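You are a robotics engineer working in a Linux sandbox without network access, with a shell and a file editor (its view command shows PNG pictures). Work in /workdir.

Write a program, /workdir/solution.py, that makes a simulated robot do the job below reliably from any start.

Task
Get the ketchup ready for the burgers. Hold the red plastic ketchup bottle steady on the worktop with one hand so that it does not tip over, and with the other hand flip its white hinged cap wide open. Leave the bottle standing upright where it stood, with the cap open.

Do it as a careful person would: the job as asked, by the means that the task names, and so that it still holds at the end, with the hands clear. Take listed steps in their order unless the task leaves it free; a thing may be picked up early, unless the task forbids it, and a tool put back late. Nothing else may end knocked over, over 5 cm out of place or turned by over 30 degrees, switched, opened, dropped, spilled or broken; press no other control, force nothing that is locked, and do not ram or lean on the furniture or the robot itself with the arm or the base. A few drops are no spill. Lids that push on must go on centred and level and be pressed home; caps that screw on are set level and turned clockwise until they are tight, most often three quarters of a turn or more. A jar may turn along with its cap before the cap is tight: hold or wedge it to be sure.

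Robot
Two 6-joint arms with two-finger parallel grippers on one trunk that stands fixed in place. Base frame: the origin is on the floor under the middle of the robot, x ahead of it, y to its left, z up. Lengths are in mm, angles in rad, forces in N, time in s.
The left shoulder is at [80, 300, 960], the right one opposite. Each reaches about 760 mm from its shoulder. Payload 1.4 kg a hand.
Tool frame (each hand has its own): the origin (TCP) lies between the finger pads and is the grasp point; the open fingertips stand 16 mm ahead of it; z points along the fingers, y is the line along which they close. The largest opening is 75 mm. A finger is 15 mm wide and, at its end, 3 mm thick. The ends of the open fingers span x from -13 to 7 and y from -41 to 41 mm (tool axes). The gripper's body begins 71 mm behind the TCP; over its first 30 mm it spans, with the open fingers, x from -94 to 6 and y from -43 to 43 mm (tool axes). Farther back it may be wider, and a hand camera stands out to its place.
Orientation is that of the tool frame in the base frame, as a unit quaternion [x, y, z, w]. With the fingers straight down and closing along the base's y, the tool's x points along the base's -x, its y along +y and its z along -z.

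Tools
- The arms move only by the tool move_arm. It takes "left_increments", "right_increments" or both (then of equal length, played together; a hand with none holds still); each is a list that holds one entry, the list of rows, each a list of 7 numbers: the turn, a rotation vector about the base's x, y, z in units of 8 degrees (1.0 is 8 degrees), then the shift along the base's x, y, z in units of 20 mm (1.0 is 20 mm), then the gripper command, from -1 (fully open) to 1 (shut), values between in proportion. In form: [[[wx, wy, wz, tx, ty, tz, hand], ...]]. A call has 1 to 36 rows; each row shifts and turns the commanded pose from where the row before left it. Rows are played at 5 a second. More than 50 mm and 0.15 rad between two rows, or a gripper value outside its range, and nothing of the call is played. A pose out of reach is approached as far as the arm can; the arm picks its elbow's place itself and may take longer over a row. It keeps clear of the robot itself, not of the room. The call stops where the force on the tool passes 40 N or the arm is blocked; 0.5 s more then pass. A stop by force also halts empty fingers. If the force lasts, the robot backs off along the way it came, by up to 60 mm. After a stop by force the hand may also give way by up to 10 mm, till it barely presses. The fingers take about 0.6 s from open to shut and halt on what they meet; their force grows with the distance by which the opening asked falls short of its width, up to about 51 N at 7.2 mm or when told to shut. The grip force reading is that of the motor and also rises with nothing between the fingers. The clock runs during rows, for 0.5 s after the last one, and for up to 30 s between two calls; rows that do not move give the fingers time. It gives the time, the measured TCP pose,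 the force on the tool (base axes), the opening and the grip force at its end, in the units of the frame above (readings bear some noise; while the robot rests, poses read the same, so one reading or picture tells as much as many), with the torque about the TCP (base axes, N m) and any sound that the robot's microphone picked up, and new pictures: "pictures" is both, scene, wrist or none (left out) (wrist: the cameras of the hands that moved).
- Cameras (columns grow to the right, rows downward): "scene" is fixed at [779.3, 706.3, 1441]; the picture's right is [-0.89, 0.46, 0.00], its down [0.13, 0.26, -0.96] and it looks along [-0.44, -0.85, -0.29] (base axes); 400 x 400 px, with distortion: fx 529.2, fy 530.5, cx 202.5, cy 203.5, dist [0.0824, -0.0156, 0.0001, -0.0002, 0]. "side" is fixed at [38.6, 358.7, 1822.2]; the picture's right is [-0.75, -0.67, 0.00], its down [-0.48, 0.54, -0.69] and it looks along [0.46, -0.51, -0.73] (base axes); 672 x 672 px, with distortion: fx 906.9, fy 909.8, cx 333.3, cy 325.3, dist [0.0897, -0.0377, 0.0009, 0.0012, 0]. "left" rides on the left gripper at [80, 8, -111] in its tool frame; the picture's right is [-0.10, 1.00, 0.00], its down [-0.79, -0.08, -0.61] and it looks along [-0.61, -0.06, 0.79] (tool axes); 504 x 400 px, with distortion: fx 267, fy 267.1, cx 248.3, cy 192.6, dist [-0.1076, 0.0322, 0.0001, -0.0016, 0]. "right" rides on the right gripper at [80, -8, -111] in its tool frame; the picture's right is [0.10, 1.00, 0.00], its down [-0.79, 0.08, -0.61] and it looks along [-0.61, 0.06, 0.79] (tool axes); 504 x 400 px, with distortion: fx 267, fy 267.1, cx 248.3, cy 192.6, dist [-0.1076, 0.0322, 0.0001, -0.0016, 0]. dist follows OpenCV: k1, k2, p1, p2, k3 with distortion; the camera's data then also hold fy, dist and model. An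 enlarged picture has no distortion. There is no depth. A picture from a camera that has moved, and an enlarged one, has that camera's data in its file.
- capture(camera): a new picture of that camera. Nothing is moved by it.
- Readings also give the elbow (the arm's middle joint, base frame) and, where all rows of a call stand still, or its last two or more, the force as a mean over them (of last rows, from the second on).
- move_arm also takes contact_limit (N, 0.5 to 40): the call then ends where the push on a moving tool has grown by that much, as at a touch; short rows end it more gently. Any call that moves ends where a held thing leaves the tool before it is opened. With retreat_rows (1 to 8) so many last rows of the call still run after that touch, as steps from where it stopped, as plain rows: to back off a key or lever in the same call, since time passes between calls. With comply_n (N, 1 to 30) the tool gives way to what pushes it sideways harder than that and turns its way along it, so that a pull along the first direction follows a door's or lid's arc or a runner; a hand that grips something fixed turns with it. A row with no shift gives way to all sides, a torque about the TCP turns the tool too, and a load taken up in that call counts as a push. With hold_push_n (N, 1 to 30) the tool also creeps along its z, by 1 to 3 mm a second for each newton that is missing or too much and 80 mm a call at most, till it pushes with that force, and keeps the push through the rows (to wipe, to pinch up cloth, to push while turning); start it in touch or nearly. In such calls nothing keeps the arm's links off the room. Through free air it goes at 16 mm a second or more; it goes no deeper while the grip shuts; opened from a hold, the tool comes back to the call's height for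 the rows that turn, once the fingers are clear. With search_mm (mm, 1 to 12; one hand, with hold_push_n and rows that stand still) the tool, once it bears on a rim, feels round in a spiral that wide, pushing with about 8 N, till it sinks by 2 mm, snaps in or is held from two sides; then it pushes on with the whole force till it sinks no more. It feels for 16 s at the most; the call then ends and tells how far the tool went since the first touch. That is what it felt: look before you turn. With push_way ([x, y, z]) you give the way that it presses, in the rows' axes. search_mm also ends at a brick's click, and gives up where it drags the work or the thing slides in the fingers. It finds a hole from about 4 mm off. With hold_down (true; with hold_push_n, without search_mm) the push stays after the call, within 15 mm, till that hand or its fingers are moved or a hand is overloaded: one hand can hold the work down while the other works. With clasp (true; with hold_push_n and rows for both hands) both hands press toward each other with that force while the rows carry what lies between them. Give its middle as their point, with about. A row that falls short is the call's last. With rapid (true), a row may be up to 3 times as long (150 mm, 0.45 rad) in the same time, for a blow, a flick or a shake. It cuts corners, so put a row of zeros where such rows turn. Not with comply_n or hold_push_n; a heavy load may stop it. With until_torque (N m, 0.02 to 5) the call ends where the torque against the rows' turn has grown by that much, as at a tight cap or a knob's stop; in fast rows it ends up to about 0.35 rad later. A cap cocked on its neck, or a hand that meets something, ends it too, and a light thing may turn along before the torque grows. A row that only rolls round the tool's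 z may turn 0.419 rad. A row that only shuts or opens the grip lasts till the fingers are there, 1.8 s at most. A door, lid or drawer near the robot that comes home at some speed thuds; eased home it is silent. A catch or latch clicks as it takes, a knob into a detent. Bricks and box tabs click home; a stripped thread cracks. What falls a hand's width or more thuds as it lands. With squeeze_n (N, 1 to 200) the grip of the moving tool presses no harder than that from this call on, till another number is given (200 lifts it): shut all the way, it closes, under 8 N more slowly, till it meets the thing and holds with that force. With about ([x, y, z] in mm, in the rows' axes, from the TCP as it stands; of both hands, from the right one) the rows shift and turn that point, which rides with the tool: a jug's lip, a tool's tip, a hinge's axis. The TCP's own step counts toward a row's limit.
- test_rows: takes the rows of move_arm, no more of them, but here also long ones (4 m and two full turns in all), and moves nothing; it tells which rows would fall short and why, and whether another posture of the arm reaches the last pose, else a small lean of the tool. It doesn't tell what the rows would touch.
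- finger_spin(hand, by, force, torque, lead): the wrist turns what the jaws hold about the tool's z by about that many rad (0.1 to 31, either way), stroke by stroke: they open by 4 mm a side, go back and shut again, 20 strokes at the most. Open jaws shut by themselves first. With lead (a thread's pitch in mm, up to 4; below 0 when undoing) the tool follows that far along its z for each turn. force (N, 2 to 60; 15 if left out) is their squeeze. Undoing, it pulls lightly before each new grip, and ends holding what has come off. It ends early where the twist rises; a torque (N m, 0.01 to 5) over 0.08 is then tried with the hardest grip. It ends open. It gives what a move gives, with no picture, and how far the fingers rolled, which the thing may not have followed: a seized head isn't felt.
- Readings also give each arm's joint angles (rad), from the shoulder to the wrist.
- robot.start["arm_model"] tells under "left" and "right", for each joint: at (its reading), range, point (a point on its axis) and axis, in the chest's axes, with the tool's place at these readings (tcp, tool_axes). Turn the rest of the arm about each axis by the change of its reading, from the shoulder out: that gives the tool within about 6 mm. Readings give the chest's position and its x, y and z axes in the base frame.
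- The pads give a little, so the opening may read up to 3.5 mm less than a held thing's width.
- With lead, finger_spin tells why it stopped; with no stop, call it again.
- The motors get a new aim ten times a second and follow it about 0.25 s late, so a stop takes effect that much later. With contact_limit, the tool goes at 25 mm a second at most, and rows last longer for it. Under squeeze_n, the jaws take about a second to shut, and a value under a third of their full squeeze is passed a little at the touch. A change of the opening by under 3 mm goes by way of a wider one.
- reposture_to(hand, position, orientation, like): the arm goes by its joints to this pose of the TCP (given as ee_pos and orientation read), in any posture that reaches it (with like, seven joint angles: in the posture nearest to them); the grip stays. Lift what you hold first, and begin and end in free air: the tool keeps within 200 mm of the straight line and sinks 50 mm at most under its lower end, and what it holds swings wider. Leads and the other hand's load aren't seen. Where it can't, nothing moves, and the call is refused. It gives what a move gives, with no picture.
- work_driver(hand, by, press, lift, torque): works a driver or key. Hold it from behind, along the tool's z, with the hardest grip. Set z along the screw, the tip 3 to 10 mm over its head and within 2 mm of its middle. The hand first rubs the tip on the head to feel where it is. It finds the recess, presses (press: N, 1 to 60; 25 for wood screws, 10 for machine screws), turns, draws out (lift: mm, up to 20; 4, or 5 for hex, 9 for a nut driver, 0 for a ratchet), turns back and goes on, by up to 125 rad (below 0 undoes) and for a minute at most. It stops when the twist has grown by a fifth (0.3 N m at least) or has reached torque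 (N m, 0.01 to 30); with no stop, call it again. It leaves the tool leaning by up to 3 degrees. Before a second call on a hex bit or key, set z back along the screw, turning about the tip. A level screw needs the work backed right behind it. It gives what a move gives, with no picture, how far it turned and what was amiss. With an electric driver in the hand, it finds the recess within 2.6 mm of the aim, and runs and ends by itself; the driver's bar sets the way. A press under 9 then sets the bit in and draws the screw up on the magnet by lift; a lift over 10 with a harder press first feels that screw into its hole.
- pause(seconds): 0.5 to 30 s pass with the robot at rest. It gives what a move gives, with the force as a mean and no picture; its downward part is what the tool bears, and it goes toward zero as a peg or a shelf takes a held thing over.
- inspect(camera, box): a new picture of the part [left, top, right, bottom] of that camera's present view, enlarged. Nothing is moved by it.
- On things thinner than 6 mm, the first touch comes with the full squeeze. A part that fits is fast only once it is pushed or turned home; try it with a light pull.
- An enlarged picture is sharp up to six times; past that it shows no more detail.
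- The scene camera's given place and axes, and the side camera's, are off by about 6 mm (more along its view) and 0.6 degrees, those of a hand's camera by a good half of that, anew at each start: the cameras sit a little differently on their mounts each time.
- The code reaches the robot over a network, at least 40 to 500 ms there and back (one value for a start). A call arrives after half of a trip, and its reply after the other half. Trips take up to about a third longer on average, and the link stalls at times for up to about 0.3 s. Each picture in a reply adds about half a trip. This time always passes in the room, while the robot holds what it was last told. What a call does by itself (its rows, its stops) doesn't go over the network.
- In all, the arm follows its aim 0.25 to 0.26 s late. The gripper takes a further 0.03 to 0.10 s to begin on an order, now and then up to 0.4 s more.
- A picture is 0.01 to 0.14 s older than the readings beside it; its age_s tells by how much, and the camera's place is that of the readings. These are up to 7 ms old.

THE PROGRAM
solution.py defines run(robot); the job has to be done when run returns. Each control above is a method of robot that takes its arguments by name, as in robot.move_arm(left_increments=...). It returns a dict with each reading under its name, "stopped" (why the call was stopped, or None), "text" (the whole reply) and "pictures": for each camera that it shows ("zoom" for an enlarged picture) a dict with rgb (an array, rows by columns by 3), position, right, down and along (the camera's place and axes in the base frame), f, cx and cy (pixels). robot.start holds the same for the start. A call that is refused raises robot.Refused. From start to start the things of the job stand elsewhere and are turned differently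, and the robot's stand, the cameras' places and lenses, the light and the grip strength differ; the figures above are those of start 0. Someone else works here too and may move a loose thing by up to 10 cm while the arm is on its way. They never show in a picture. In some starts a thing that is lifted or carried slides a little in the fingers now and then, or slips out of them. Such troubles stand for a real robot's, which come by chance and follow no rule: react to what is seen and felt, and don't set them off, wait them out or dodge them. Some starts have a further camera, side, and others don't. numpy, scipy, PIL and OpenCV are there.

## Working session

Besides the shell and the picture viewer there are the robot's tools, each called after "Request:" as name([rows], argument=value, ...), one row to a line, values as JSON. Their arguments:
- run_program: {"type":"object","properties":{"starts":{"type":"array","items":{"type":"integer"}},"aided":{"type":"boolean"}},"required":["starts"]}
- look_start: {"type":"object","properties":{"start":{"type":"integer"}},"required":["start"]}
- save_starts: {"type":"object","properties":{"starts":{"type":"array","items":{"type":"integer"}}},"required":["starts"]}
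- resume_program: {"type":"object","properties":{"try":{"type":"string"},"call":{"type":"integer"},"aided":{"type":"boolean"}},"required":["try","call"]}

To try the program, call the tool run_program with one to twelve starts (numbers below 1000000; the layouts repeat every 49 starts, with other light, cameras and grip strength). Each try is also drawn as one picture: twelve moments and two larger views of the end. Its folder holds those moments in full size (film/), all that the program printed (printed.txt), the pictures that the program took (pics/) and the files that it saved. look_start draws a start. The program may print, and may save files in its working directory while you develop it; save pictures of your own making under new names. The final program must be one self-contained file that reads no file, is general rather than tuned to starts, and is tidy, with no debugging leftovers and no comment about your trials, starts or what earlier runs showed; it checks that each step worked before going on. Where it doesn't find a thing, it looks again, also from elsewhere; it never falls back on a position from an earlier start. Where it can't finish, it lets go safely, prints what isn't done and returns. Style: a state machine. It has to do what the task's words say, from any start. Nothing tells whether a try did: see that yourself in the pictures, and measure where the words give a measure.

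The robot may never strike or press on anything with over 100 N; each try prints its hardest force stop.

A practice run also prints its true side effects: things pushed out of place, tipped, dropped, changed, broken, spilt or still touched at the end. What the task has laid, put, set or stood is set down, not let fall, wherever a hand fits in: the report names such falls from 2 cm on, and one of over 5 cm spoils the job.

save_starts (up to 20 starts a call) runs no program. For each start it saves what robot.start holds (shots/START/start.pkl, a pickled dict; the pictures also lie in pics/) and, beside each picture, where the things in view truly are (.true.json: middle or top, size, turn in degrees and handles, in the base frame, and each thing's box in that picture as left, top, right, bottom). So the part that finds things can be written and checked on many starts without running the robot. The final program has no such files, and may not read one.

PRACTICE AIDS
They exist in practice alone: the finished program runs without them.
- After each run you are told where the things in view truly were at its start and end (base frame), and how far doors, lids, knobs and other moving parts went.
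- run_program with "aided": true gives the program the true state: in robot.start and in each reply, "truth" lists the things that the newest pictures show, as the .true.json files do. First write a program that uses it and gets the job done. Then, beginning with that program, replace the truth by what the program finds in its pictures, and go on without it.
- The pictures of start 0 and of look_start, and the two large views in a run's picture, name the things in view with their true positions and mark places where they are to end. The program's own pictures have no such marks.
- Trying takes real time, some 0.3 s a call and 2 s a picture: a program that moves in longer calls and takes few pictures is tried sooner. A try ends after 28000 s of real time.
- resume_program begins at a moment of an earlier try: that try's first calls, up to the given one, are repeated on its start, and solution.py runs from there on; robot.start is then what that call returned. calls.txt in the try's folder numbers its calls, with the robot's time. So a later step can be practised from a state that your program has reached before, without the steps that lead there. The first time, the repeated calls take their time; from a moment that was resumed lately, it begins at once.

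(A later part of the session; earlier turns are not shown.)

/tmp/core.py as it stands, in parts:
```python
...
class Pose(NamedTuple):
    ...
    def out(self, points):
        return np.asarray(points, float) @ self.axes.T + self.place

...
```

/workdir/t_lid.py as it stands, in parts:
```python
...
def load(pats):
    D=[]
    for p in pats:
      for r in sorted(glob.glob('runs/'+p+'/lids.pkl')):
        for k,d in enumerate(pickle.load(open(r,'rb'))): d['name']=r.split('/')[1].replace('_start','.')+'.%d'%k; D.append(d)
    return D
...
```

```bash
cd /workdir; cat src/a_head.py src/c_arm.py
```

```text
"""Hold the ketchup bottle with one hand and flip its cap wide open with the other.

Lengths are in mm, angles in degrees, forces in N. The bottle's own frame has its origin in the
middle of the foot, x along the broad side, z up, the cap's tab toward -y and its hinge toward +y.
"""
from collections import Counter
from enum import Enum, auto
from itertools import product
from typing import NamedTuple

import cv2
import numpy as np
from scipy.interpolate import PchipInterpolator
from scipy.ndimage import map_coordinates
from scipy.spatial.transform import Rotation

UP = np.array([0.0, 0.0, 1.0])


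# ---------------------------------------------------------------- geometry

def unit(v):
    return v / (np.linalg.norm(v, axis=-1, keepdims=True) + 1e-12)


def dot(a, b):
    return (a * b).sum(-1)


def paired(line):
    return np.stack([line[:-1], line[1:]], 1)


def lattice(extent, dimensions):
    return np.array(list(product(range(-extent, extent + 1), repeat=dimensions)))


def wrap(angle):
    return (angle + 180) % 360 - 180


def level(heading):
    return np.array([np.cos(np.radians(heading)), np.sin(np.radians(heading)), 0.0])


def heading_of(v):
    return np.degrees(np.arctan2(v[1], v[0]))


def turned(axis, angle):
    return Rotation.from_euler(axis, angle, degrees=True).as_matrix()


def tool_axes(heading, pitch, roll=0.0):
    """Axes of a hand that points along heading and pitch degrees below the level."""
    return Rotation.from_euler("ZYZ", [heading, 90 + pitch, roll], degrees=True).as_matrix()


class Pose(NamedTuple):
    place: np.ndarray
    axes: np.ndarray

    def out(self, points):
        return np.asarray(points, float) @ self.axes.T + self.place

    def into(self, points):
        return (np.asarray(points, float) - self.place) @ self.axes

    def way_to(self, goal):
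        turn = Rotation.from_matrix(goal.axes @ self.axes.T).as_rotvec(degrees=True)
        return turn, goal.place - self.place

    def halfway_to(self, goal):
        turn, shift = self.way_to(goal)
        half_turn = Rotation.from_rotvec(turn / 2, degrees=True).as_matrix()
        return Pose(self.place + shift / 2, half_turn @ self.axes)

    def shifted(self, shift):
        return Pose(self.place + shift, self.axes)

    def spun(self, angle):
        return Pose(self.place, self.axes @ turned("z", angle))

    @property
    def yaw(self):
        return heading_of(self.axes[:, 0])


# ---------------------------------------------------------------- the arms

FULL_OPENING = 75.0
UPPER_ARM, FOREARM, WRIST_LINK = 264.0, 252.0, 74.0
WRIST_IN_TOOL = np.array([-44.0, 0.0, -166.3])


class Arm:
    """One arm with its camera, and the bottle's pose as that arm's own readings have it."""

    def __init__(self, robot, side, readings):
        self.robot, self.side, self.readings = robot, side, readings
        self.base = np.array([60.0, 300.0 if side == "left" else -300.0, 960.0])
        self.opening = FULL_OPENING
        self.lean = np.eye(3)  # turns the orientation that is read into the true one
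        self.mount = np.zeros(3)  # where the camera truly sits, from its given place (tool axes)
        self.bottle = None
        self.heading = self.pitch = 0.0  # how the hand points at the bottle, in the bottle's frame

    @property
    def pose(self):
        axes = Rotation.from_quat(self.readings[self.side + "_orientation"]).as_matrix()
        return Pose(np.array(self.readings[self.side + "_ee_pos"], float), self.lean @ axes)

    @property
    def width(self):
        return self.readings[self.side + "_grip_width"]

    @property
    def squeeze(self):
        return self.readings[self.side + "_grasp_force"]

    def strain(self, pose):
        """Near 0 where the arm takes this pose with ease, from 1 on where it is at a limit."""
        wrist, ahead = pose.out(WRIST_IN_TOOL), pose.axes[:, 2]
        outward = unit((wrist - self.base) * [1, 1, 0])
        link = unit(dot(ahead, outward) * outward + ahead[2] * UP)
        span = wrist - WRIST_LINK * link - self.base - 20 * outward
        length = np.linalg.norm(span)
        cosine = (FOREARM ** 2 + length ** 2 - UPPER_ARM ** 2) / (2 * FOREARM * length)
        forearm = np.arctan2(span[2], dot(span, outward)) - np.arccos(np.clip(cosine, -1, 1))
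        bend = np.degrees(forearm - np.arctan2(link[2], dot(link, outward))) - 14
        aside = np.degrees(np.arccos(min(dot(link, ahead), 1)))
        return max((length - 450) / 60, (abs(bend) - 50) / 35, (aside - 45) / 38, 0.0)

    def play(self, steps, **options):
        """Play rows given as (turn, shift); gives why the call was stopped, or None."""
        grip = float(np.clip(1 - 2 * self.opening / FULL_OPENING, -1, 1))
        rows = [np.r_[np.asarray(turn) / 8, np.asarray(shift) / 20, grip].tolist()
                for turn, shift in steps]
        reply = self.robot.move_arm(**{self.side + "_increments": [rows]}, **options)
        self.readings.update(reply)
        return reply["stopped"]

    def shift(self, shifts, **options):
        return self.play([(np.zeros(3), shift) for shift in shifts], **options)

    def grip(self, opening, rows=1, **options):
        self.opening = opening
        return self.shift(np.zeros((rows, 3)), **options)

    def spread(self, opening):
        """Open the fingers; a stop by force halts them, so they are told again."""
        for _ in range(6):
            self.grip(opening)
            if self.width > opening - 3:
                return True
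        return False

    def follow(self, poses):
        return self.play([a.way_to(b) for a, b in zip(poses, poses[1:])])

    def move(self, goal, step=25.0, **options):
        turn, shift = self.pose.way_to(goal)
        rows = int(min(36, 1 + max(np.linalg.norm(shift) / step, np.linalg.norm(turn) / 6)))
        return self.play([(turn / rows, shift / rows)] * rows, **options)

    def settle(self, goal, within=1.5, tries=4, step=15.0):
        """The joints are soft, so the rest of the way is asked for again till the hand is there."""
        for _ in range(tries):
            self.move(goal, step)
            if np.linalg.norm(goal.place - self.pose.place) < within:
                break
        return np.linalg.norm(goal.place - self.pose.place)

    def corrected(self, picture):
        view, pose = View(picture), self.pose
        view.eye = pose.out(self.mount) + self.lean @ (view.eye - pose.place)
        view.axes = view.axes @ self.lean.T
        return view

    def look(self):
        return self.corrected(self.robot.capture(camera=self.side)["pictures"][self.side])

    def look_closer(self, view, point, radius):
        reply = self.robot.inspect(camera=self.side, box=box_around(view, point, radius))
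        return self.corrected(reply["pictures"]["zoom"])

    def learn_mount(self, view):
        """Find where the camera sits on the hand; tells whether the fingers showed well enough."""
        shift = locate_camera(view, self.pose, self.width)
        if shift is not None:
            self.mount = self.mount + shift
        return shift is not None

    def learn_lean(self, bottle):
        """The bottle stands upright, so the tilt that it shows is the hand's own."""
        tilt = Rotation.align_vectors([UP], [bottle.axes[:, 2]])[0].as_matrix()
        hand = self.pose.place
        self.lean = tilt @ self.lean
        self.bottle = Pose(hand + tilt @ (bottle.place - hand), tilt @ bottle.axes)

    def at(self, back, height, around=0.0, least_pitch=0.0):
        """Pose of the hand that points at the bottle's axis, back mm short of it."""
        heading = self.heading + around
        return Pose(self.bottle.out(height * UP - back * level(heading)),
                    self.bottle.axes @ tool_axes(heading, max(self.pitch, least_pitch)))

    def draw_back(self, back):
        """Draw a hand that is near the bottle straight back, to back mm short of its axis."""
        (place, axes), ahead = self.pose, self.bottle.axes @ level(self.heading)
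        rest = back + dot(place - self.bottle.place, ahead)
        if rest > 0 and np.linalg.norm((place - self.bottle.place)[:2]) < 150:
            self.move(Pose(place - rest * ahead, axes), 15)

    def lookout(self, heading):
        """A pose near the robot, over the worktop's edge, from which the camera surveys it."""
        return Pose(self.base + 215 * level(heading) + 130 * UP, tool_axes(heading, 35))

    def retire(self):
        self.draw_back(90)
        self.move(self.lookout(heading_of(self.bottle.place - self.base)), 30)

    def seek(self, heading):
        """Seek the bottle around that heading; gives the evidence for its tab's side, or None."""
        for aside in (0, -20, 20):
            self.move(self.lookout(heading + aside), 40)
            view = self.look()
            bottle = find_bottle(view, 5)
            if bottle is not None:
                view = self.look_closer(view, bottle.out(100 * UP), 140)
                bottle = find_bottle(view, 5)
            if bottle is not None:
                self.learn_lean(bottle)
                return tab_evidence(view, bottle)
        return None

    def sight_held(self, back, height):
        """The pose of the bottle held at that place; it may have swung about the fingers."""
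        view, grip = self.look(), self.pose.place + back * self.bottle.axes @ level(self.heading)
        fits = [fit_bottle(view, Pose(grip - height * axes[:, 2], axes), (8, 10, 5))
                for axes in self.bottle.axes @ turned("xy", 8 * lattice(1, 2))]
        bottle, share = max(fits, key=lambda fit: fit[1] - 0.6 * np.hypot(*fit[0].axes[:2, 2]))
        return bottle if share > SCANT_FIT else None

    def track(self, span):
        """Follow the free bottle; tells whether it shows within span mm of where it was."""
        view, doubt = self.look(), np.array([15, 4, 6]) * span / 30
        stayed = fit_bottle(view, self.bottle, doubt)
        moved = fit_bottle(view, slide_bottle(view, self.bottle, span), doubt)
        bottle, share = moved if moved[1] > stayed[1] + 0.05 else stayed
        enclosed = np.linalg.norm(self.bottle.into(self.pose.place)[:2]) < 40
        if share < (SCANT_FIT if enclosed else GOOD_FIT):
            return False
        self.learn_lean(bottle)
        return True

    def come_to(self, place):
        """Go to a place before the bottle, looking on the way; tells whether it is still there."""
        self.move(self.pose.halfway_to(self.at(*place)))
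        if not self.track(40):
            return False
        self.move(self.at(*place))
        return self.track(40)

    def track_neck(self, span=15):
        """Follow the neck, which bends when the bottle is held; gives the close view or None."""
        view, doubt = self.look(), (span / 3, 3, 1)
        guess = slide_bottle(view, self.bottle, span, SHOULDER)
        guess = fit_bottle(view, guess, doubt, above=SHOULDER)[0]
        view = self.look_closer(view, guess.out(190 * UP), 65)
        bottle, share = fit_bottle(view, guess, doubt, (4, 3, 2, 1.5, 1.5), SHOULDER)
        if share < FAIR_FIT:
            return None
        neck = COLLAR_FOOT * UP
        self.bottle = self.bottle.shifted(bottle.out(neck) - self.bottle.out(neck))
        return view
```

```bash
cd /workdir; cat src/b_vision.py; cat src/y_dev.py src/z_log.py; cat mkstate.py
```

```text
# ---------------------------------------------------------------- shapes

# height, half width, half depth and squareness of the body's cross-sections
SECTIONS = np.array([
    [0, 36.0, 23.0, 2.6], [5, 40.3, 24.9, 2.65], [20, 40.6, 25.7, 2.65], [40, 40.8, 26.2, 2.65],
    [60, 38.7, 25.6, 2.65], [75, 37.5, 25.1, 2.65], [90, 39.4, 25.6, 2.65],
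    [110, 40.8, 25.9, 2.65], [128, 40.0, 25.3, 2.65], [140, 35.3, 22.3, 2.65],
    [152, 29.0, 19.8, 2.5], [165, 22.2, 19.8, 2.2], [175, 17.6, 17.8, 2.0], [182, 16.8, 16.8, 2.0]])
SECTION_AT = PchipInterpolator(SECTIONS[:, 0], SECTIONS[:, 1:])
# side (sign of y), lower edge, upper edge and share of the width; the larger is under the tab
LABELS = ((-1, 25.5, 112.0, 0.949), (1, 30.0, 98.9, 0.880))
CAP_RADIUS = 20.0
SHOULDER = 135.0
COLLAR_FOOT, COLLAR_TOP = 181.0, 197.0
HINGE = np.array([0.0, 20.5, 198.5])
LID_RIMS = (-1.0, 9.5)  # heights of the shut lid's lower and upper rim over the hinge
# corners of a finger's outline in the tool frame, with y counted from its pad
FINGER = np.array([[-17, 0.9, 3.5], [-4, 0.9, 16], [6.1, 1.0, 16], [6.1, 3.15, 16],
                   [6.1, 7.15, -9], [6.1, 11.85, -22]])


def skin(z, bearing):
    a, b, n = np.moveaxis(SECTION_AT(z), -1, 0)
    r = (np.abs(np.cos(bearing) / a) ** n + np.abs(np.sin(bearing) / b) ** n) ** (-1 / n)
    return np.stack([r * np.cos(bearing), r * np.sin(bearing), z + 0 * r], -1)


def skin_and_normal(z, bearing):
    p = skin(z, bearing)
    return p, unit(np.cross(skin(z, bearing + 1e-3) - p, skin(z + 0.05, bearing) - p))


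def label_span(z, share):
    a, b, n = np.moveaxis(SECTION_AT(z), -1, 0)
    return np.arctan2(a * share, b * (1 - share ** n) ** (1 / n))


def border_lines():
    """Points where the red ends on the skin, with normal, tangent and the way out of the red."""
    lines = [(np.full(56, 2.0), np.linspace(-np.pi, np.pi, 56, endpoint=False), -1, 0)]
    for side, low, high, share in LABELS:
        z, across = np.linspace(low + 3, high - 3, 24), np.linspace(-0.95, 0.95, 24)
        middle = side * np.pi / 2
        lines += [(z, middle + s * label_span(z, share), 0, -s) for s in (1, -1)]
        lines += [(np.full(24, h), middle + across * label_span(h, share), s, 0)
                  for h, s in ((low, 1), (high, -1))]
    parts = []
    for z, bearing, rise, swing in lines:
        p, normal = skin_and_normal(z, bearing)
        out = skin(z + 0.1 * rise, bearing + 0.002 * swing) - p
        parts.append([p, normal, np.gradient(p, axis=0), out])
    return np.concatenate(parts, axis=1)


SKIN = skin_and_normal(np.arange(3, COLLAR_FOOT, 2.0)[:, None], np.linspace(0, 2 * np.pi, 121))
BORDERS = border_lines()


def red_outline(eye):
    """Edges of the red as seen from eye (bottle frame): points and the way out of the red."""
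    p, n = SKIN
    facing = dot(eye - p, n)
    i, j = np.nonzero(facing[:, :-1] * facing[:, 1:] < 0)
    share = (facing[i, j] / (facing[i, j] - facing[i, j + 1]))[:, None]
    rim, rim_out = (a[i, j] + share * (a[i, j + 1] - a[i, j]) for a in (p, n))
    bare = np.ones(len(rim), bool)
    for side, low, high, width in LABELS:
        bearing = np.abs(np.arctan2(rim[:, 0], side * rim[:, 1]))
        bare &= ((rim[:, 2] < low - 2) | (rim[:, 2] > high + 2)
                 | (bearing > label_span(rim[:, 2], width) + 0.25))

    p, n, tangent, out = BORDERS
    view = unit(eye - p)
    across = np.cross(tangent, view)
    across *= np.sign(dot(across, out))[:, None]
    shown = dot(unit(view[:, :2]), unit(n[:, :2])) > 0.3
    points, ways = np.vstack([rim[bare], p[shown]]), np.vstack([rim_out[bare], across[shown]])

    radius = SECTIONS[-1, 1]
    if eye[2] > COLLAR_FOOT:
        radius = CAP_RADIUS
        rise = (COLLAR_FOOT - points[:, 2:]) / (eye[2] - points[:, 2:])
        clear = np.linalg.norm((points + (eye - points) * rise)[:, :2], axis=1) > radius + 1.5
        points, ways = points[clear], ways[clear]
    bearing = np.arctan2(eye[1], eye[0]) + np.linspace(-0.85, 0.85, 30)
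    collar = np.c_[radius * np.cos(bearing), radius * np.sin(bearing), np.full(30, COLLAR_FOOT)]
    across = np.cross(np.gradient(collar, axis=0), eye - collar)
    return np.vstack([points, collar]), unit(np.vstack([ways, across * np.sign(across[:, 2:])]))


def lid_outline(eye, angle, clear=0.0):
    """Pairs of points along the lid's edges that eye (bottle frame) sees clear of the collar."""
    lid = Pose(HINGE, turned("x", -angle))
    middle = -HINGE * [0, 1, 0]
    sight = lid.into(eye) - middle
    outward = np.array([level(bearing) for bearing in range(0, 361, 6)])
    ring = middle + CAP_RADIUS * outward
    near = outward[1:] @ sight > CAP_RADIUS
    low, high = LID_RIMS
    lines = [(ring + low * UP, near | (sight[2] < low)),
             (ring + high * UP, near | (sight[2] > high))]
    lines += [(point + np.linspace(low, high, 5)[:, None] * UP, slice(None))
              for point in ring[1:][near != np.roll(near, -1)]]
    pairs = lid.out(np.vstack([paired(line)[shown] for line, shown in lines]))
    x, y, z = (pairs[:, :1] + unit(eye - pairs[:, :1]) * np.arange(0, 90, 1.5)[:, None]).T
    behind_collar = (np.hypot(x, y) < CAP_RADIUS + 2) & (z < COLLAR_TOP + clear)
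    return pairs[~behind_collar.any(0)]


def finger_outline(width):
    """Pairs of points along the edges that a hand's camera sees of its fingers (tool frame)."""
    line = np.vstack([np.linspace(a, b, int(np.linalg.norm(b - a) / 2.5) + 1, endpoint=False)
                      for a, b in zip(FINGER, FINGER[1:])]) + [0, width / 2, 0]
    return np.vstack([paired(line), paired(line * [1, -1, 1])])


# ---------------------------------------------------------------- seeing

RED = 0.24  # least (R - G) / (R + G + B) of the bottle's plastic
GOOD_FIT = 0.42  # least share of the outline that has to lie on red edges
FAIR_FIT = 0.28  # the same for the neck, which the grip bends
SCANT_FIT = 0.18  # the same with the bottle between the fingers
FAINT_EDGE = 0.006  # least relative change of brightness over a mm that counts as an edge
CHANCE_MATCH = 0.27  # how well a line runs along edges that have nothing to do with it
CLEAR_FINGERS = 40  # least support for the fingers' outline


def sample(image, uv):
    return map_coordinates(image, [uv[..., 1], uv[..., 0]], order=1, mode="nearest")


class View:
    """A picture with its camera."""

    def __init__(self, picture):
        self.rgb = picture["rgb"]
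        self.eye = np.array(picture["position"], float)
        self.axes = np.array([picture["right"], picture["down"], picture["along"]], float)
        self.focal = np.array([picture["f"], picture.get("fy", picture["f"])])
        self.centre = np.array([picture["cx"], picture["cy"]])
        self.dist = np.array(picture.get("dist", np.zeros(5)), float)
        self.size = np.array(self.rgb.shape[1::-1])
        smooth = cv2.GaussianBlur(self.rgb.astype(np.float32), (0, 0), 0.8)
        self.red = smooth[..., 0] - 1.25 * smooth[..., 1]
        self.redness = (smooth[..., 0] - smooth[..., 1]) / (smooth.sum(2) + 20)

    def project(self, points):
        q = (np.asarray(points) - self.eye) @ self.axes.T
        x, y = np.moveaxis(q[..., :2] / np.maximum(q[..., 2:], 1), -1, 0)
        k1, k2, p1, p2, k3 = self.dist
        r2 = np.minimum(x * x + y * y, 2.5)
        k = 1 + r2 * (k1 + r2 * (k2 + r2 * k3))
        bent = [x * k + 2 * p1 * x * y + p2 * (r2 + 2 * x * x),
                y * k + 2 * p2 * x * y + p1 * (r2 + 2 * y * y)]
        return np.stack(bent, -1) * self.focal + self.centre

    def rays(self, uv):
        flat = (np.asarray(uv, float).reshape(-1, 1, 2) - self.centre) / self.focal
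        xy = cv2.undistortPoints(flat, np.eye(3), self.dist).reshape(-1, 2)
        return unit(np.c_[xy, np.ones(len(xy))] @ self.axes)

    def scale(self, points):
        """Pixels to the mm at these points."""
        return self.focal[0] / np.maximum((points - self.eye) @ self.axes[2], 1)

    def inside(self, uv, margin=3):
        return ((uv > margin) & (uv < self.size - 1 - margin)).all(-1)


def red_edge_offsets(view, points, ways, reach):
    """Seek the end of the red along each way: offset in mm, way in the picture, whether found."""
    uv, scale = view.project(points), view.scale(points)
    tangent = view.project(points + 0.2 * np.cross(ways, unit(points - view.eye))) - uv
    across = unit(np.c_[tangent[:, 1], -tangent[:, 0]])
    across *= np.sign(dot(across, view.project(points + 0.2 * ways) - uv))[:, None]
    span = int(reach * np.median(scale) + 2)
    steps = np.arange(-span - 4, span + 4.01, 0.5)
    track = uv[:, None] + across[:, None] * steps[None, :, None]
    red, redness = sample(view.red, track), sample(view.redness, track)
    steps, track = steps[8:-8], track[:, 8:-8]
    drop, before, after = red[:, 6:-10] - red[:, 10:-6], redness[:, 2:-14], redness[:, 14:-2]
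    deeper = sample(view.redness, track - (across * 3 * scale[:, None])[:, None])
    edge = ((np.maximum(deeper, before) > 0.22) & (before > 0.14) & (drop > 5)
            & (after < np.minimum(0.6 * before, 0.25)) & view.inside(track))
    row = np.arange(len(points))
    best = np.argmax(np.where(edge, drop, -1) * (1 - 0.4 * np.abs(steps) / span), 1)
    found = edge[row, best] & (best > 0) & (best < len(steps) - 1)
    best = np.clip(best, 1, len(steps) - 2)
    a, b, c = drop[row, best - 1], drop[row, best], drop[row, best + 1]
    pixels = steps[best] + 0.5 * np.clip((a - c) / (2 * np.minimum(a - 2 * b + c, -1e-6)), -1, 1)
    return pixels / scale, across, found


def shown_outline(view, bottle, above):
    points, ways = red_outline(bottle.into(view.eye))
    keep = (points[:, 2] >= above) & view.inside(view.project(bottle.out(points)))
    return bottle.out(points[keep]), ways[keep] @ bottle.axes.T


def fit_bottle(view, bottle, doubt, reaches=(8, 8, 6, 4, 3, 2, 1.5, 1.5), above=0.0):
    """Lay the bottle's outline on the red edges; gives its pose and the share of edges that fit.

    doubt is how far the given pose may be off: shift, tilt and yaw.
    """
    shift, tilt, yaw = doubt
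    stiffness = 1 / np.r_[[shift] * 3, np.radians([tilt, tilt, yaw])] ** 2
    pivot = np.array([0, 0, (above + COLLAR_FOOT) / 2])
    total = np.zeros(6)
    for reach in reaches:
        points, ways = shown_outline(view, bottle, above)
        if len(points) < 30:
            return bottle, 0.0
        offsets, across, found = red_edge_offsets(view, points, ways, reach)
        if found.sum() < 15:
            return bottle, 0.0
        middle, uv = bottle.out(pivot), view.project(points)
        slope = np.stack([dot(view.project(points + 0.1 * e) - uv, across) for e in np.eye(3)], 1)
        slope *= 10 / view.scale(points)[:, None]
        jacobian, offsets = np.c_[slope, np.cross(points - middle, slope)][found], offsets[found]
        prior, step = stiffness * reach ** 2, np.zeros(6)
        for width in (0.6, 0.6, 0.25, 0.25, 0.25, 0.25):
            weighed = jacobian.T / (1 + ((offsets - jacobian @ step) / (reach * width)) ** 2) ** 2
            step = np.linalg.solve(weighed @ jacobian + np.diag(prior),
                                   weighed @ offsets - prior * total)
        total += step
        axes = Rotation.from_rotvec(step[3:]).as_matrix() @ bottle.axes
        bottle = Pose(middle + step[:3] - axes @ pivot, axes)
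    return bottle, np.sum(np.abs(offsets - jacobian @ step) < 0.8) / len(points)


def slide_bottle(view, bottle, span, above=0.0):
    """Shift the bottle, across the view mostly, to where its outline best encloses red."""
    points, ways = (a[::3] for a in shown_outline(view, bottle, above))
    if len(points) < 10:
        return bottle
    ahead = unit(points.mean(0) - view.eye)
    aside = unit(np.cross(ahead, UP))
    steps = np.arange(-span, span + 0.1, 3)
    grid = np.array(np.meshgrid(steps, steps, [-0.3 * span, 0, 0.3 * span])).reshape(3, -1).T
    shifts = grid @ np.array([aside, np.cross(aside, ahead), ahead])
    mask = cv2.GaussianBlur((view.redness > RED).astype(np.float32), (0, 0), 1.5)
    inner, outer = (view.project(points + s * ways + shifts[:, None]) for s in (-3, 3))
    score = (sample(mask, inner) - sample(mask, outer)) * (view.inside(inner) & view.inside(outer))
    return Pose(bottle.place + shifts[np.argmax(score.sum(1))], bottle.axes)


def red_patches(view):
    """For the largest red patches: level direction, breadth and rise of the top (as slopes)."""
    _, patch, stats, _ = cv2.connectedComponentsWithStats((view.redness > RED).astype(np.uint8))
    area = stats[:, cv2.CC_STAT_AREA]
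    for k in 1 + np.argsort(-area[1:])[:3]:
        if area[k] >= 100:
            rays = view.rays(np.argwhere(patch == k)[:, ::-1])
            ahead = unit(rays.mean(0) * [1, 1, 0])
            aside, rise = np.array([np.cross(UP, ahead), UP]) @ rays.T / (rays @ ahead)
            yield ahead, np.ptp(aside) + 3 / view.focal[0], rise.max()


def tab_evidence(view, bottle):
    """Above zero if the taller label, which is under the tab, lies where this pose has it."""
    evidence = 0.0
    for side in (-1, 1):
        bearing = side * np.pi / 2 + np.linspace(-0.9, 0.9, 19)
        p, n = skin_and_normal(np.array([[102.5], [104.0], [105.5]]), bearing[None])
        uv = view.project(bottle.out(p))
        weight = np.maximum(dot(unit(bottle.into(view.eye) - p), n) - 0.15, 0) * view.inside(uv)
        evidence += side * np.mean(weight * np.sign(sample(view.redness, uv) - RED))
    return evidence


def find_bottle(view, tilt):
    """Seek the bottle in the whole view; gives its pose or None."""
    doubt = (100, tilt, 25)
    for ahead, breadth, rise in red_patches(view):
        tries = []
        for yaw in range(0, 360, 20):
            axes = turned("z", yaw)
            distance = np.ptp(SKIN[0] @ axes.T @ np.cross(UP, ahead)) / breadth
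            guess = Pose(view.eye + distance * (ahead + rise * UP) - COLLAR_FOOT * UP, axes)
            tries.append(fit_bottle(view, guess, doubt, (14, 10, 8, 6, 4, 2.5, 1.5)))
        bottle = max(tries, key=lambda t: t[1])[0]
        if tab_evidence(view, bottle) < 0:
            bottle = bottle.spun(180)
        bottle, share = fit_bottle(view, bottle, doubt)
        if share > GOOD_FIT:
            return bottle
    return None


class Edges:
    """The directions of a picture's edges, however faint, at the scale of a thing near point."""

    def __init__(self, view, point):
        self.size, self.scale = view.size, view.scale(point)
        smooth = cv2.GaussianBlur(view.rgb.astype(np.float32), (0, 0), 0.55 * self.scale)
        right, down = (cv2.Sobel(np.log(smooth + 20), -1, *order) * self.scale / 8
                       for order in ((1, 0), (0, 1)))
        grain = -((right + 1j * down) ** 2).mean(2)  # each edge's direction, as a doubled angle
        self.grain = grain / (np.abs(grain) + FAINT_EDGE ** 2)

    def support(self, ends):
        """How well short lines, given by their ends in pixels, run along the edges."""
        along = (ends[..., 1, :] - ends[..., 0, :]) @ [1, 1j] / self.scale
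        u, v = np.clip(ends.mean(-2) + 0.5, 0, self.size - 1).astype(int).T
        match = np.maximum((self.grain[v, u].T * np.exp(-2j * np.angle(along))).real, 0) ** 4
        return dot(match - CHANCE_MATCH, np.abs(along))


def measure_lid(view, bottle, likely):
    """The angle at which the lid's outline lies best along the picture's edges.

    Angles outside the likely range need more evidence.
    """
    edges, shifts = Edges(view, bottle.out(HINGE)), lattice(6, 2)

    def score(angle, clear):
        ends = view.project(bottle.out(lid_outline(bottle.into(view.eye), angle, clear)))
        support = edges.support(ends + edges.scale * shifts[:, None, None])
        return np.max(support - 0.3 * dot(shifts, shifts))

    # The collar's upper edge would pass for a shut lid's lower one, so it counts only in the end.
    rough = max(range(0, 151, 3), key=lambda angle: score(angle, 4) + 10 * (angle in likely))
    return max(range(max(rough - 9, 0), rough + 10, 3), key=lambda angle: score(angle, 0))


def locate_camera(view, hand, width):
    """The shift of a hand's camera (tool axes) that makes the fingers show where they are."""
    edges, fingers, shift = Edges(view, hand.place), finger_outline(width), np.zeros(3)
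    for shifts in (1.75 * lattice(8, 3), 0.6 * lattice(5, 3)):
        support = edges.support(view.project(hand.out(fingers - shift - shifts[:, None, None])))
        shift += np.average(shifts, 0, np.exp((support - support.max()) / 3))
    return shift if support.max() > CLEAR_FINGERS else None


def box_around(view, point, radius):
    """The part of the view that shows radius mm around point."""
    half = int(min(radius * view.scale(point), view.size.min() / 2))
    u, v = np.clip(view.project(point), half, view.size - half).astype(int).tolist()
    return [u - half, v - half, u + half, v + half]


SH=[]
_fit=fit_bottle
def fit_bottle(*a,**k):
    r=_fit(*a,**k); SH.append(r[1]); return r
_track=Arm.track
def track(s,span):
    ok=_track(s,span); print(' %d'%(100*SH[-1]),end=''); return ok
Arm.track=track
class Dev(Job):
    def note(s,t):
        B=s.opener
        if t=='s': return print('%d '%(B.bottle.into(B.pose.out([6.5,level(s.holder.heading)[0]*39,16]))[2]-200),end='')
        print('',t,'' if 'turn' in t else I(B.bottle.into(B.pose.place)),end=';')
    def plan(s):
        st=super().plan(); print(s.holder.side,int(s.turn_needed),int(s.opener.heading-s.turn_needed-90),s.opener.pitch,end=':'); return st
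    def tilt_note(s,b):
        T=s.robot.T; R=s.holder.bottle.axes
        if T:
            ax=np.array(T['lid']['axis']); x=-ax; top=np.array(T['lid']['pivot'])-20*unit(np.cross(UP,x)); z=unit(top-T['bottle']['centre']); print(' tilt',I(np.degrees(z@R)[:2]),end='')
        print('/',None if b is None else I(np.degrees(b.axes[:,2]@R)[:2]),'%d'%(100*SH[-1]),end=';')
    def check_bottle(s):
        st=super().check_bottle(); r=s.robot
        print(' away',I(s.holder.bottle.place-s.home),I(np.subtract(r.T['bottle']['centre'],r.T0['bottle']['centre'])) if r.T0 else '',end=';'); return st
    def read_lid(s,arm,view):
        e=super().read_lid(arm,view); T=s.robot.T; a=T['lid']['now'] if T else -1
        print('\nLID %.0f/%s'%(a,e),'fit %d'%(100*SH[-1]),I(s.holder.bottle.into(s.holder.pose.place)),'%dN'%s.holder.squeeze,end=' ')
        s.data.append(dict(view=dict(rgb=view.rgb,position=view.eye,right=view.axes[0],down=view.axes[1],along=view.axes[2],f=view.focal[0],fy=view.focal[1],cx=view.centre[0],cy=view.centre[1]),bottle=tuple(arm.bottle),angle=a,heading=arm.heading))
        return e
    def fingertip_at(s,*p):
        if p[2]==250:
            B=s.opener; print('tip',I(B.bottle.into(B.pose.out([6.5,level(s.holder.heading)[0]*39,16]))),I(s.holder.bottle.into(s.holder.pose.place)),end='')
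        return super().fingertip_at(*p)
    def restart(s): print('RESTART'); return super().restart()
def run(robot):
    r=Logged(robot); j=Dev(r); j.data=[]
    try: j.run()
    finally: r.save(); pickle.dump(j.data,open('lids.pkl','wb'))

# ---- development harness
import pickle
np.set_printoptions(suppress=True,precision=1,linewidth=200)
class Logged:
    def __init__(s,robot): s._r=robot; s.start=robot.start; s.Refused=robot.Refused; s.log=[('start',{},robot.start)]; s.T={}; s.last={}; s.T0={}; s.note(robot.start)
    def note(s,r):
        s.last.update({k:v for k,v in r.items() if k!='pictures'})
        for t in r.get('truth') or []: s.T[t['name'].split()[-1]]=t; s.T0.setdefault(t['name'].split()[-1],t)
    def __getattr__(s,n):
        def f(**kw):
            r=getattr(s._r,n)(**kw); s.log.append((n,kw,r)); s.note(r)
            if r.get('stopped') and 'held thing' not in r['stopped']: print(' F!' if 'force on the tool' in r['stopped'] else r['stopped'][:90],end=' ')
            return r
        return f
    def save(s): pickle.dump(s.log,open('out.pkl','wb'))
def I(v): return str([int(round(float(x))) for x in v]).replace(' ','')
"""usage: mkstate.py RUN CALL < body : replays RUN's program offline up to CALL, embeds the job's state; body defines class X(Dev) with go(s)"""
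import sys,pickle,types,io,contextlib,numpy as np
run,call=sys.argv[1],int(sys.argv[2])
L=pickle.load(open(f'runs/{run}/out.pkl','rb'))
cache=f'/tmp/state_{run}_{call}.txt'
import os
if not os.path.exists(cache):
    m=types.ModuleType('m'); sys.modules['m']=m; exec(open(f'runs/{run}/solution.py').read(),m.__dict__)
    class Stop(BaseException): pass
    class Fake:
        start=L[0][2]; i=0
        class Refused(Exception): pass
        def __getattr__(s,n):
            def f(**kw):
                s.i+=1
                if s.i>call: raise Stop
                assert L[s.i][0]==n,(s.i,n,L[s.i][0]); return L[s.i][2]
            return f
    j=m.Dev(m.Logged(Fake())); j.data=[]
    with contextlib.redirect_stdout(io.StringIO()):
        try: j.run()
        except Stop: pass
    S=dict(holder=j.arms.index(j.holder),home=j.home.tolist(),turn_needed=float(j.turn_needed),turn_made=float(j.turn_made),lid_angle=j.lid_angle,
           arms=[dict(opening=float(a.opening),lean=a.lean.tolist(),mount=a.mount.tolist(),bottle=[x.tolist() for x in a.bottle],heading=float(a.heading),pitch=a.pitch) for a in j.arms],
           readings={k:v for k,v in j.holder.readings.items() if k.startswith(('left_','right_'))})
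    open(cache,'w').write(repr(S))
open('solution.py','w').write(''.join(open(f).read() for f in ('/tmp/core.py','src/z_log.py','src/y_dev.py'))+sys.stdin.read()+'''
from numpy import array
S=%s
def run(robot):
    r=Logged(robot); j=X(r); j.data=[]
    j.holder,j.opener=j.arms[S['holder']],j.arms[1-S['holder']]; j.home=np.array(S['home'])
    for k in ('turn_needed','turn_made','lid_angle'): setattr(j,k,S[k])
    j.holder.readings.update(S['readings'])
    for a,d in zip(j.arms,S['arms']):
        a.opening,a.heading,a.pitch=d['opening'],d['heading'],d['pitch']; a.lean,a.mount=np.array(d['lean']),np.array(d['mount']); a.bottle=Pose(*map(np.array,d['bottle']))
    try: j.go()
    finally: r.save()
'''%open(cache).read())
```

```bash
cd /workdir; ls runs | tail -26; cat runs/070_start4276/printed.txt; cat trace.py; tail -60 runs/070_start4276/calls.txt | cut -c1-200
```

```text
067_start4129
068_start4031
069_start4031
069_start4171
069_start4173
069_start4178
069_start4227
069_start5000
069_start5001
069_start5010
069_start5022
069_start5027
069_start5030
069_start5045
070_start4178
070_start4276
070_start5001
070_start5048
070_start5051
070_start5053
070_start5057
070_start5061
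070_start5075
070_start5078
070_start5083
070_start5092
right 70 110 0: 100 96 80 82 79 50 turn 64/70 ;
LID -1/0 fit 67 [-12,-4,120] 21N  H10 [3,1,179]; F!   [5,-3,211];
LID -1/63 fit 76 [-10,-5,120] 20N 8 13 10 13 12 13 12 14 11 8 tip [-3,48,212] [-8,-3,121]
LID -1/147 fit 62 [-8,-2,121] 20N  turn -62/-64 ;/ [11,-4] 36;/ [11,-3] 34;/ [11,-3] 31; 16 96 88 away [-94,4,-2] ; 78 31/ [3,1] 28;/ [1,0] 27; 85 away [-10,-5,-2] ;
LID -1/147 fit 93 [-86,1,189] 0N Done: the bottle stands in place, its cap about 147 degrees open.
import sys,pickle,glob; sys.path.insert(0,'/tmp')
from core import *
np.set_printoptions(suppress=True,precision=0,linewidth=200)
L=pickle.load(open(f'runs/{sys.argv[1]}/out.pkl','rb')); side=sys.argv[2] if len(sys.argv)>2 else None
lo,hi=(int(sys.argv[3]),int(sys.argv[4])) if len(sys.argv)>3 else (0,999)
I=lambda v:str([int(round(float(x))) for x in v]).replace(' ','')
last=None
for i,(n,kw,r) in enumerate(L):
    if not lo<=i<=hi: continue
    T={t['name'].split()[-1]:t for t in r.get('truth') or []}
    if 'lid' in T and 'bottle' in T:
        s=(T['bottle']['centre'],T['lid']['pivot'],int(heading_of(T['lid']['axis'])+180),round(T['lid']['axis'][2],2),T['lid']['now'],T['bottle'].get('top_z'))
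        if last is None or np.abs(np.subtract(s[0],last[0])).max()>2 or abs(s[4]-last[4])>3: print(i,'   truth',*s); last=s
    for sd in ('left','right'):
        if sd+'_increments' in kw and side in (sd,'both'):
            rows=np.array(kw[sd+'_increments'][0]); R=Rotation.from_quat(r[sd+'_orientation'])
            print(i,sd[0],len(rows),I(rows[:,:3].sum(0)*8),I(rows[:,3:6].sum(0)*20),'->',I(r[sd+'_ee_pos']),I(R.as_euler('ZYZ',degrees=True)-[0,90,0]),'w%.0f'%r[sd+'_grip_width'],'F',I(r[sd+'_contact_force']),(r['stopped'] or '')[:40])
65 68.1 s move_arm
66 69.0 s move_arm
67 69.8 s move_arm
68 70.6 s move_arm
69 71.8 s move_arm
70 73.1 s move_arm
71 73.9 s move_arm
72 75.3 s move_arm
73 76.1 s move_arm
74 76.2 s capture
75 76.4 s inspect
76 77.7 s move_arm
77 80.9 s move_arm
78 84.1 s move_arm
79 84.9 s move_arm
80 85.0 s capture
81 86.4 s move_arm
82 86.5 s capture
83 88.0 s move_arm
84 88.1 s capture
85 89.6 s move_arm
86 91.0 s move_arm
87 92.2 s move_arm
88 93.0 s move_arm
89 93.8 s move_arm
90 95.0 s move_arm
91 95.1 s capture
92 97.2 s move_arm
93 97.3 s capture
94 97.8 s inspect
95 99.7 s move_arm
96 99.8 s capture
97 101.6 s move_arm
98 101.7 s capture
99 103.2 s move_arm
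100 104.0 s move_arm
101 104.1 s capture
102 105.6 s move_arm
103 106.4 s move_arm
104 107.3 s move_arm
105 107.5 s capture
106 108.4 s move_arm
107 111.2 s move_arm
108 114.6 s move_arm
109 115.4 s move_arm
110 115.5 s capture
111 117.0 s move_arm
112 117.1 s capture
113 118.5 s move_arm
114 119.8 s move_arm
115 120.8 s move_arm
116 122.6 s move_arm
117 123.6 s move_arm
118 123.7 s capture
119 125.0 s move_arm
120 125.8 s move_arm
121 125.9 s capture
122 126.1 s inspect
123 127.2 s move_arm
124 129.8 s move_arm
```

```bash
cd /workdir; python3 trace.py 070_start4276 right 20 118; ls runs/070_start4276 runs/070_start4276/pics | head -80; cat t_held.py
```

```text
21 r 4 [2,-1,2] [41,14,-15] -> [522,-44,1032] [16,-2,4] w75 F [-4,-2,0] 
23 r 5 [0,0,0] [59,14,-5] -> [582,-28,1032] [16,-3,5] w75 F [-7,-4,-1] 
24 r 1 [0,1,0] [-1,-1,-5] -> [582,-29,1027] [16,-2,5] w75 F [0,0,1] 
26 r 1 [0,0,-1] [-3,-1,1] -> [581,-29,1027] [16,-2,5] w75 F [4,3,0] 
27 r 1 [0,0,0] [-3,-1,1] -> [578,-30,1020] [16,-1,5] w75 F [4,2,-1] 
28 r 1 [0,-1,0] [0,1,7] -> [579,-32,1024] [15,-1,5] w75 F [2,3,0] 
29 r 1 [0,0,0] [0,2,4] -> [578,-31,1026] [15,-2,5] w75 F [1,0,-3] 
30 r 1 [0,0,0] [0,0,0] -> [581,-39,1027] [13,-2,6] w42 F [2,-2,0] 
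31 r 15 [0,0,70] [8,-7,0] -> [603,-53,1029] [80,-3,7] w40 F [-6,-5,1] 
32 r 4 [1,-7,0] [-17,17,0] -> [596,-47,1030] [79,-5,1] w40 F [11,-5,-2] 
33 r 1 [0,0,0] [0,0,0] -> [596,-47,1030] [79,-5,1] w40 F [9,-5,1] 
34 r 2 [1,0,1] [-10,11,-1] -> [590,-40,1031] [79,-6,-1] w40 F [3,-7,0] 
47 r 2 [-1,2,2] [-8,7,-2] -> [591,-38,1032] [78,-6,-1] w38 F [4,-1,-1] 
71 r 1 [-1,2,1] [-3,-1,-4] -> [588,-35,1033] [79,-6,0] w38 F [2,2,1] 
78 r 13 [0,0,-64] [-7,6,0] -> [571,-27,1032] [17,-6,3] w38 F [0,-2,-1] 
79 r 1 [1,4,0] [7,-3,0] -> [580,-29,1033] [16,-3,5] w38 F [0,0,-2] 
81 r 3 [0,0,0] [-24,1,0] -> [560,-30,1033] [16,-2,4] w38 F [6,2,0] 
83 r 3 [0,0,0] [-23,0,0] -> [538,-30,1033] [16,-2,5] w38 F [6,2,-1] 
85 r 3 [0,0,0] [-24,0,0] -> [513,-30,1033] [16,-2,5] w38 F [5,2,-1] 
86 r 2 [0,0,0] [0,0,0] -> [510,-27,1031] [16,-2,5] w56 F [3,2,-1] 
87 r 2 [0,0,0] [0,0,0] -> [510,-27,1030] [16,-2,5] w63 F [3,2,0] 
88 r 1 [0,0,0] [0,0,0] -> [509,-28,1026] [16,-1,4] w75 F [0,0,0] 
89 r 1 [0,0,0] [-14,-4,0] -> [495,-32,1021] [17,0,4] w75 F [6,2,0] 
90 r 3 [2,-1,1] [-18,-29,39] -> [477,-59,1064] [18,-3,6] w75 F [3,4,-1] 
92 r 7 [-14,33,9] [-226,-143,26] -> [250,-202,1087] [27,33,5] w75 F [0,1,0] 
95 r 4 [6,-15,1] [75,58,-18] -> [325,-148,1075] [27,17,4] w75 F [1,0,3] 
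97 r 5 [8,-16,2] [74,67,-25] -> [400,-81,1051] [29,-2,3] w75 F [1,-1,3] 
99 r 4 [2,0,1] [36,24,-22] -> [434,-57,1021] [30,-2,3] w75 F [-4,-2,2] 
100 r 1 [1,-1,0] [3,0,8] -> [436,-57,1027] [30,-3,4] w75 F [-2,0,-3] 
102 r 4 [0,1,0] [51,28,0] -> [488,-29,1036] [30,-4,5] w75 F [-6,-2,0] 
103 r 1 [-1,1,0] [0,0,-9] -> [488,-28,1029] [30,-3,5] w75 F [-2,-1,2] 
104 r 1 [0,0,0] [0,-1,-2] -> [488,-28,1026] [30,-2,5] w75 F [-2,-2,1] 
106 r 1 [0,0,0] [-1,1,-2] -> [487,-28,1025] [31,-2,5] w75 F [0,0,2] 
107 r 1 [0,0,0] [0,0,0] -> [487,-27,1023] [31,-2,5] w40 F [2,1,0] 
108 r 14 [0,0,0] [94,-4,0] -> [579,-30,1026] [31,-1,5] w38 F [-2,-1,3] 
111 r 3 [0,0,0] [-3,-5,0] -> [578,-33,1025] [31,-2,5] w38 F [2,2,1] 
113 r 2 [0,0,0] [0,0,0] -> [577,-34,1023] [31,-2,5] w56 F [0,1,0] 
114 r 2 [0,0,0] [0,0,0] -> [577,-34,1023] [31,-2,5] w62 F [-1,1,0] 
115 r 1 [0,0,0] [0,0,0] -> [578,-36,1022] [31,-2,5] w75 F [0,1,0] 
116 r 6 [0,0,0] [-66,-39,0] -> [515,-75,1016] [31,-1,5] w75 F [4,2,-1] 
117 r 2 [1,-1,0] [-25,-11,36] -> [490,-85,1059] [31,-3,5] w75 F [4,1,-1] 
runs/070_start4276:
calls.txt
film
film.png
lids.pkl
out.pkl
pics
printed.txt
solution.py

runs/070_start4276/pics:
000_left.json
000_left.png
000_right.json
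000_right.png
000_scene.json
000_scene.png
000_side.json
000_side.png
006_scene.json
006_scene.png
008_left.json
008_left.png
009_zoom.json
009_zoom.png
011_right.json
011_right.png
012_zoom.json
012_zoom.png
015_left.json
015_left.png
018_left.json
018_left.png
021_right.json
021_right.png
024_right.json
024_right.png
026_right.json
026_right.png
029_right.json
029_right.png
044_left.json
044_left.png
045_zoom.json
045_zoom.png
048_left.json
048_left.png
049_zoom.json
049_zoom.png
058_left.json
058_left.png
059_zoom.json
059_zoom.png
087_left.json
087_left.png
088_zoom.json
088_zoom.png
094_right.json
094_right.png
097_right.json
097_right.png
099_right.json
099_right.png
107_right.json
107_right.png
110_right.json
110_right.png
111_zoom.json
111_zoom.png
113_right.json
113_right.png
115_right.json
115_right.png
119_right.json
119_right.png
123_right.json
123_right.png
129_right.json
129_right.png
131_right.json
import sys,pickle; sys.path.insert(0,'/tmp')
from core import *
I=lambda v:str([int(round(float(x))) for x in v]).replace(' ','')
E0=[];E1=[];S=[]
for d in pickle.load(open('/tmp/held.pkl','rb')):
    v=View(d['view']); b=Pose(*d['bottle']); R=b.axes; doubt=(8,10,5)
    st=fit_bottle(v,b,doubt); mv=fit_bottle(v,slide_bottle(v,b,9),doubt); old=mv if mv[1]>st[1]+.05 else st
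    grip=b.out(117*UP)+d['hand'][0]-d['goal'][0]
    new=max((fit_bottle(v,Pose(grip-117*A[:,2],A),doubt) for A in R@turned('xy',8*lattice(1,2))),key=lambda f:f[1]-0.6*np.linalg.norm(f[0].axes[:2,2]))
    t=lambda z:np.degrees(z@R)[:2]; S.append((old[1],new[1]))
    if d['z'] is not None: E0.append(t(old[0].axes[:,2])-t(d['z'])); E1.append(t(new[0].axes[:,2])-t(d['z']))
    if np.abs(t(old[0].axes[:,2])-t(new[0].axes[:,2])).max()>2 or new[1]<.35: print(d['name'],d['z'] is not None and I(t(d['z'])),I(t(old[0].axes[:,2])),'%.2f'%old[1],I(t(new[0].axes[:,2])),'%.2f'%new[1])
print(np.sqrt(np.mean(np.square(E0),0)),np.sqrt(np.mean(np.square(E1),0)),np.mean(S,0))
```

```bash
cd /workdir; cat > /tmp/m.py <<'E'
import pickle,cv2,numpy as np
L=pickle.load(open('runs/070_start4276/out.pkl','rb'))
ims=[L[i][2]['pictures']['right']['rgb'] for i in (25,80,84,91,105,110)]
cv2.imwrite('/tmp/a.png',np.vstack([np.hstack(ims[:3]),np.hstack(ims[3:])])[...,::-1])
E
python3 /tmp/m.py
```

```text
(no output)
```

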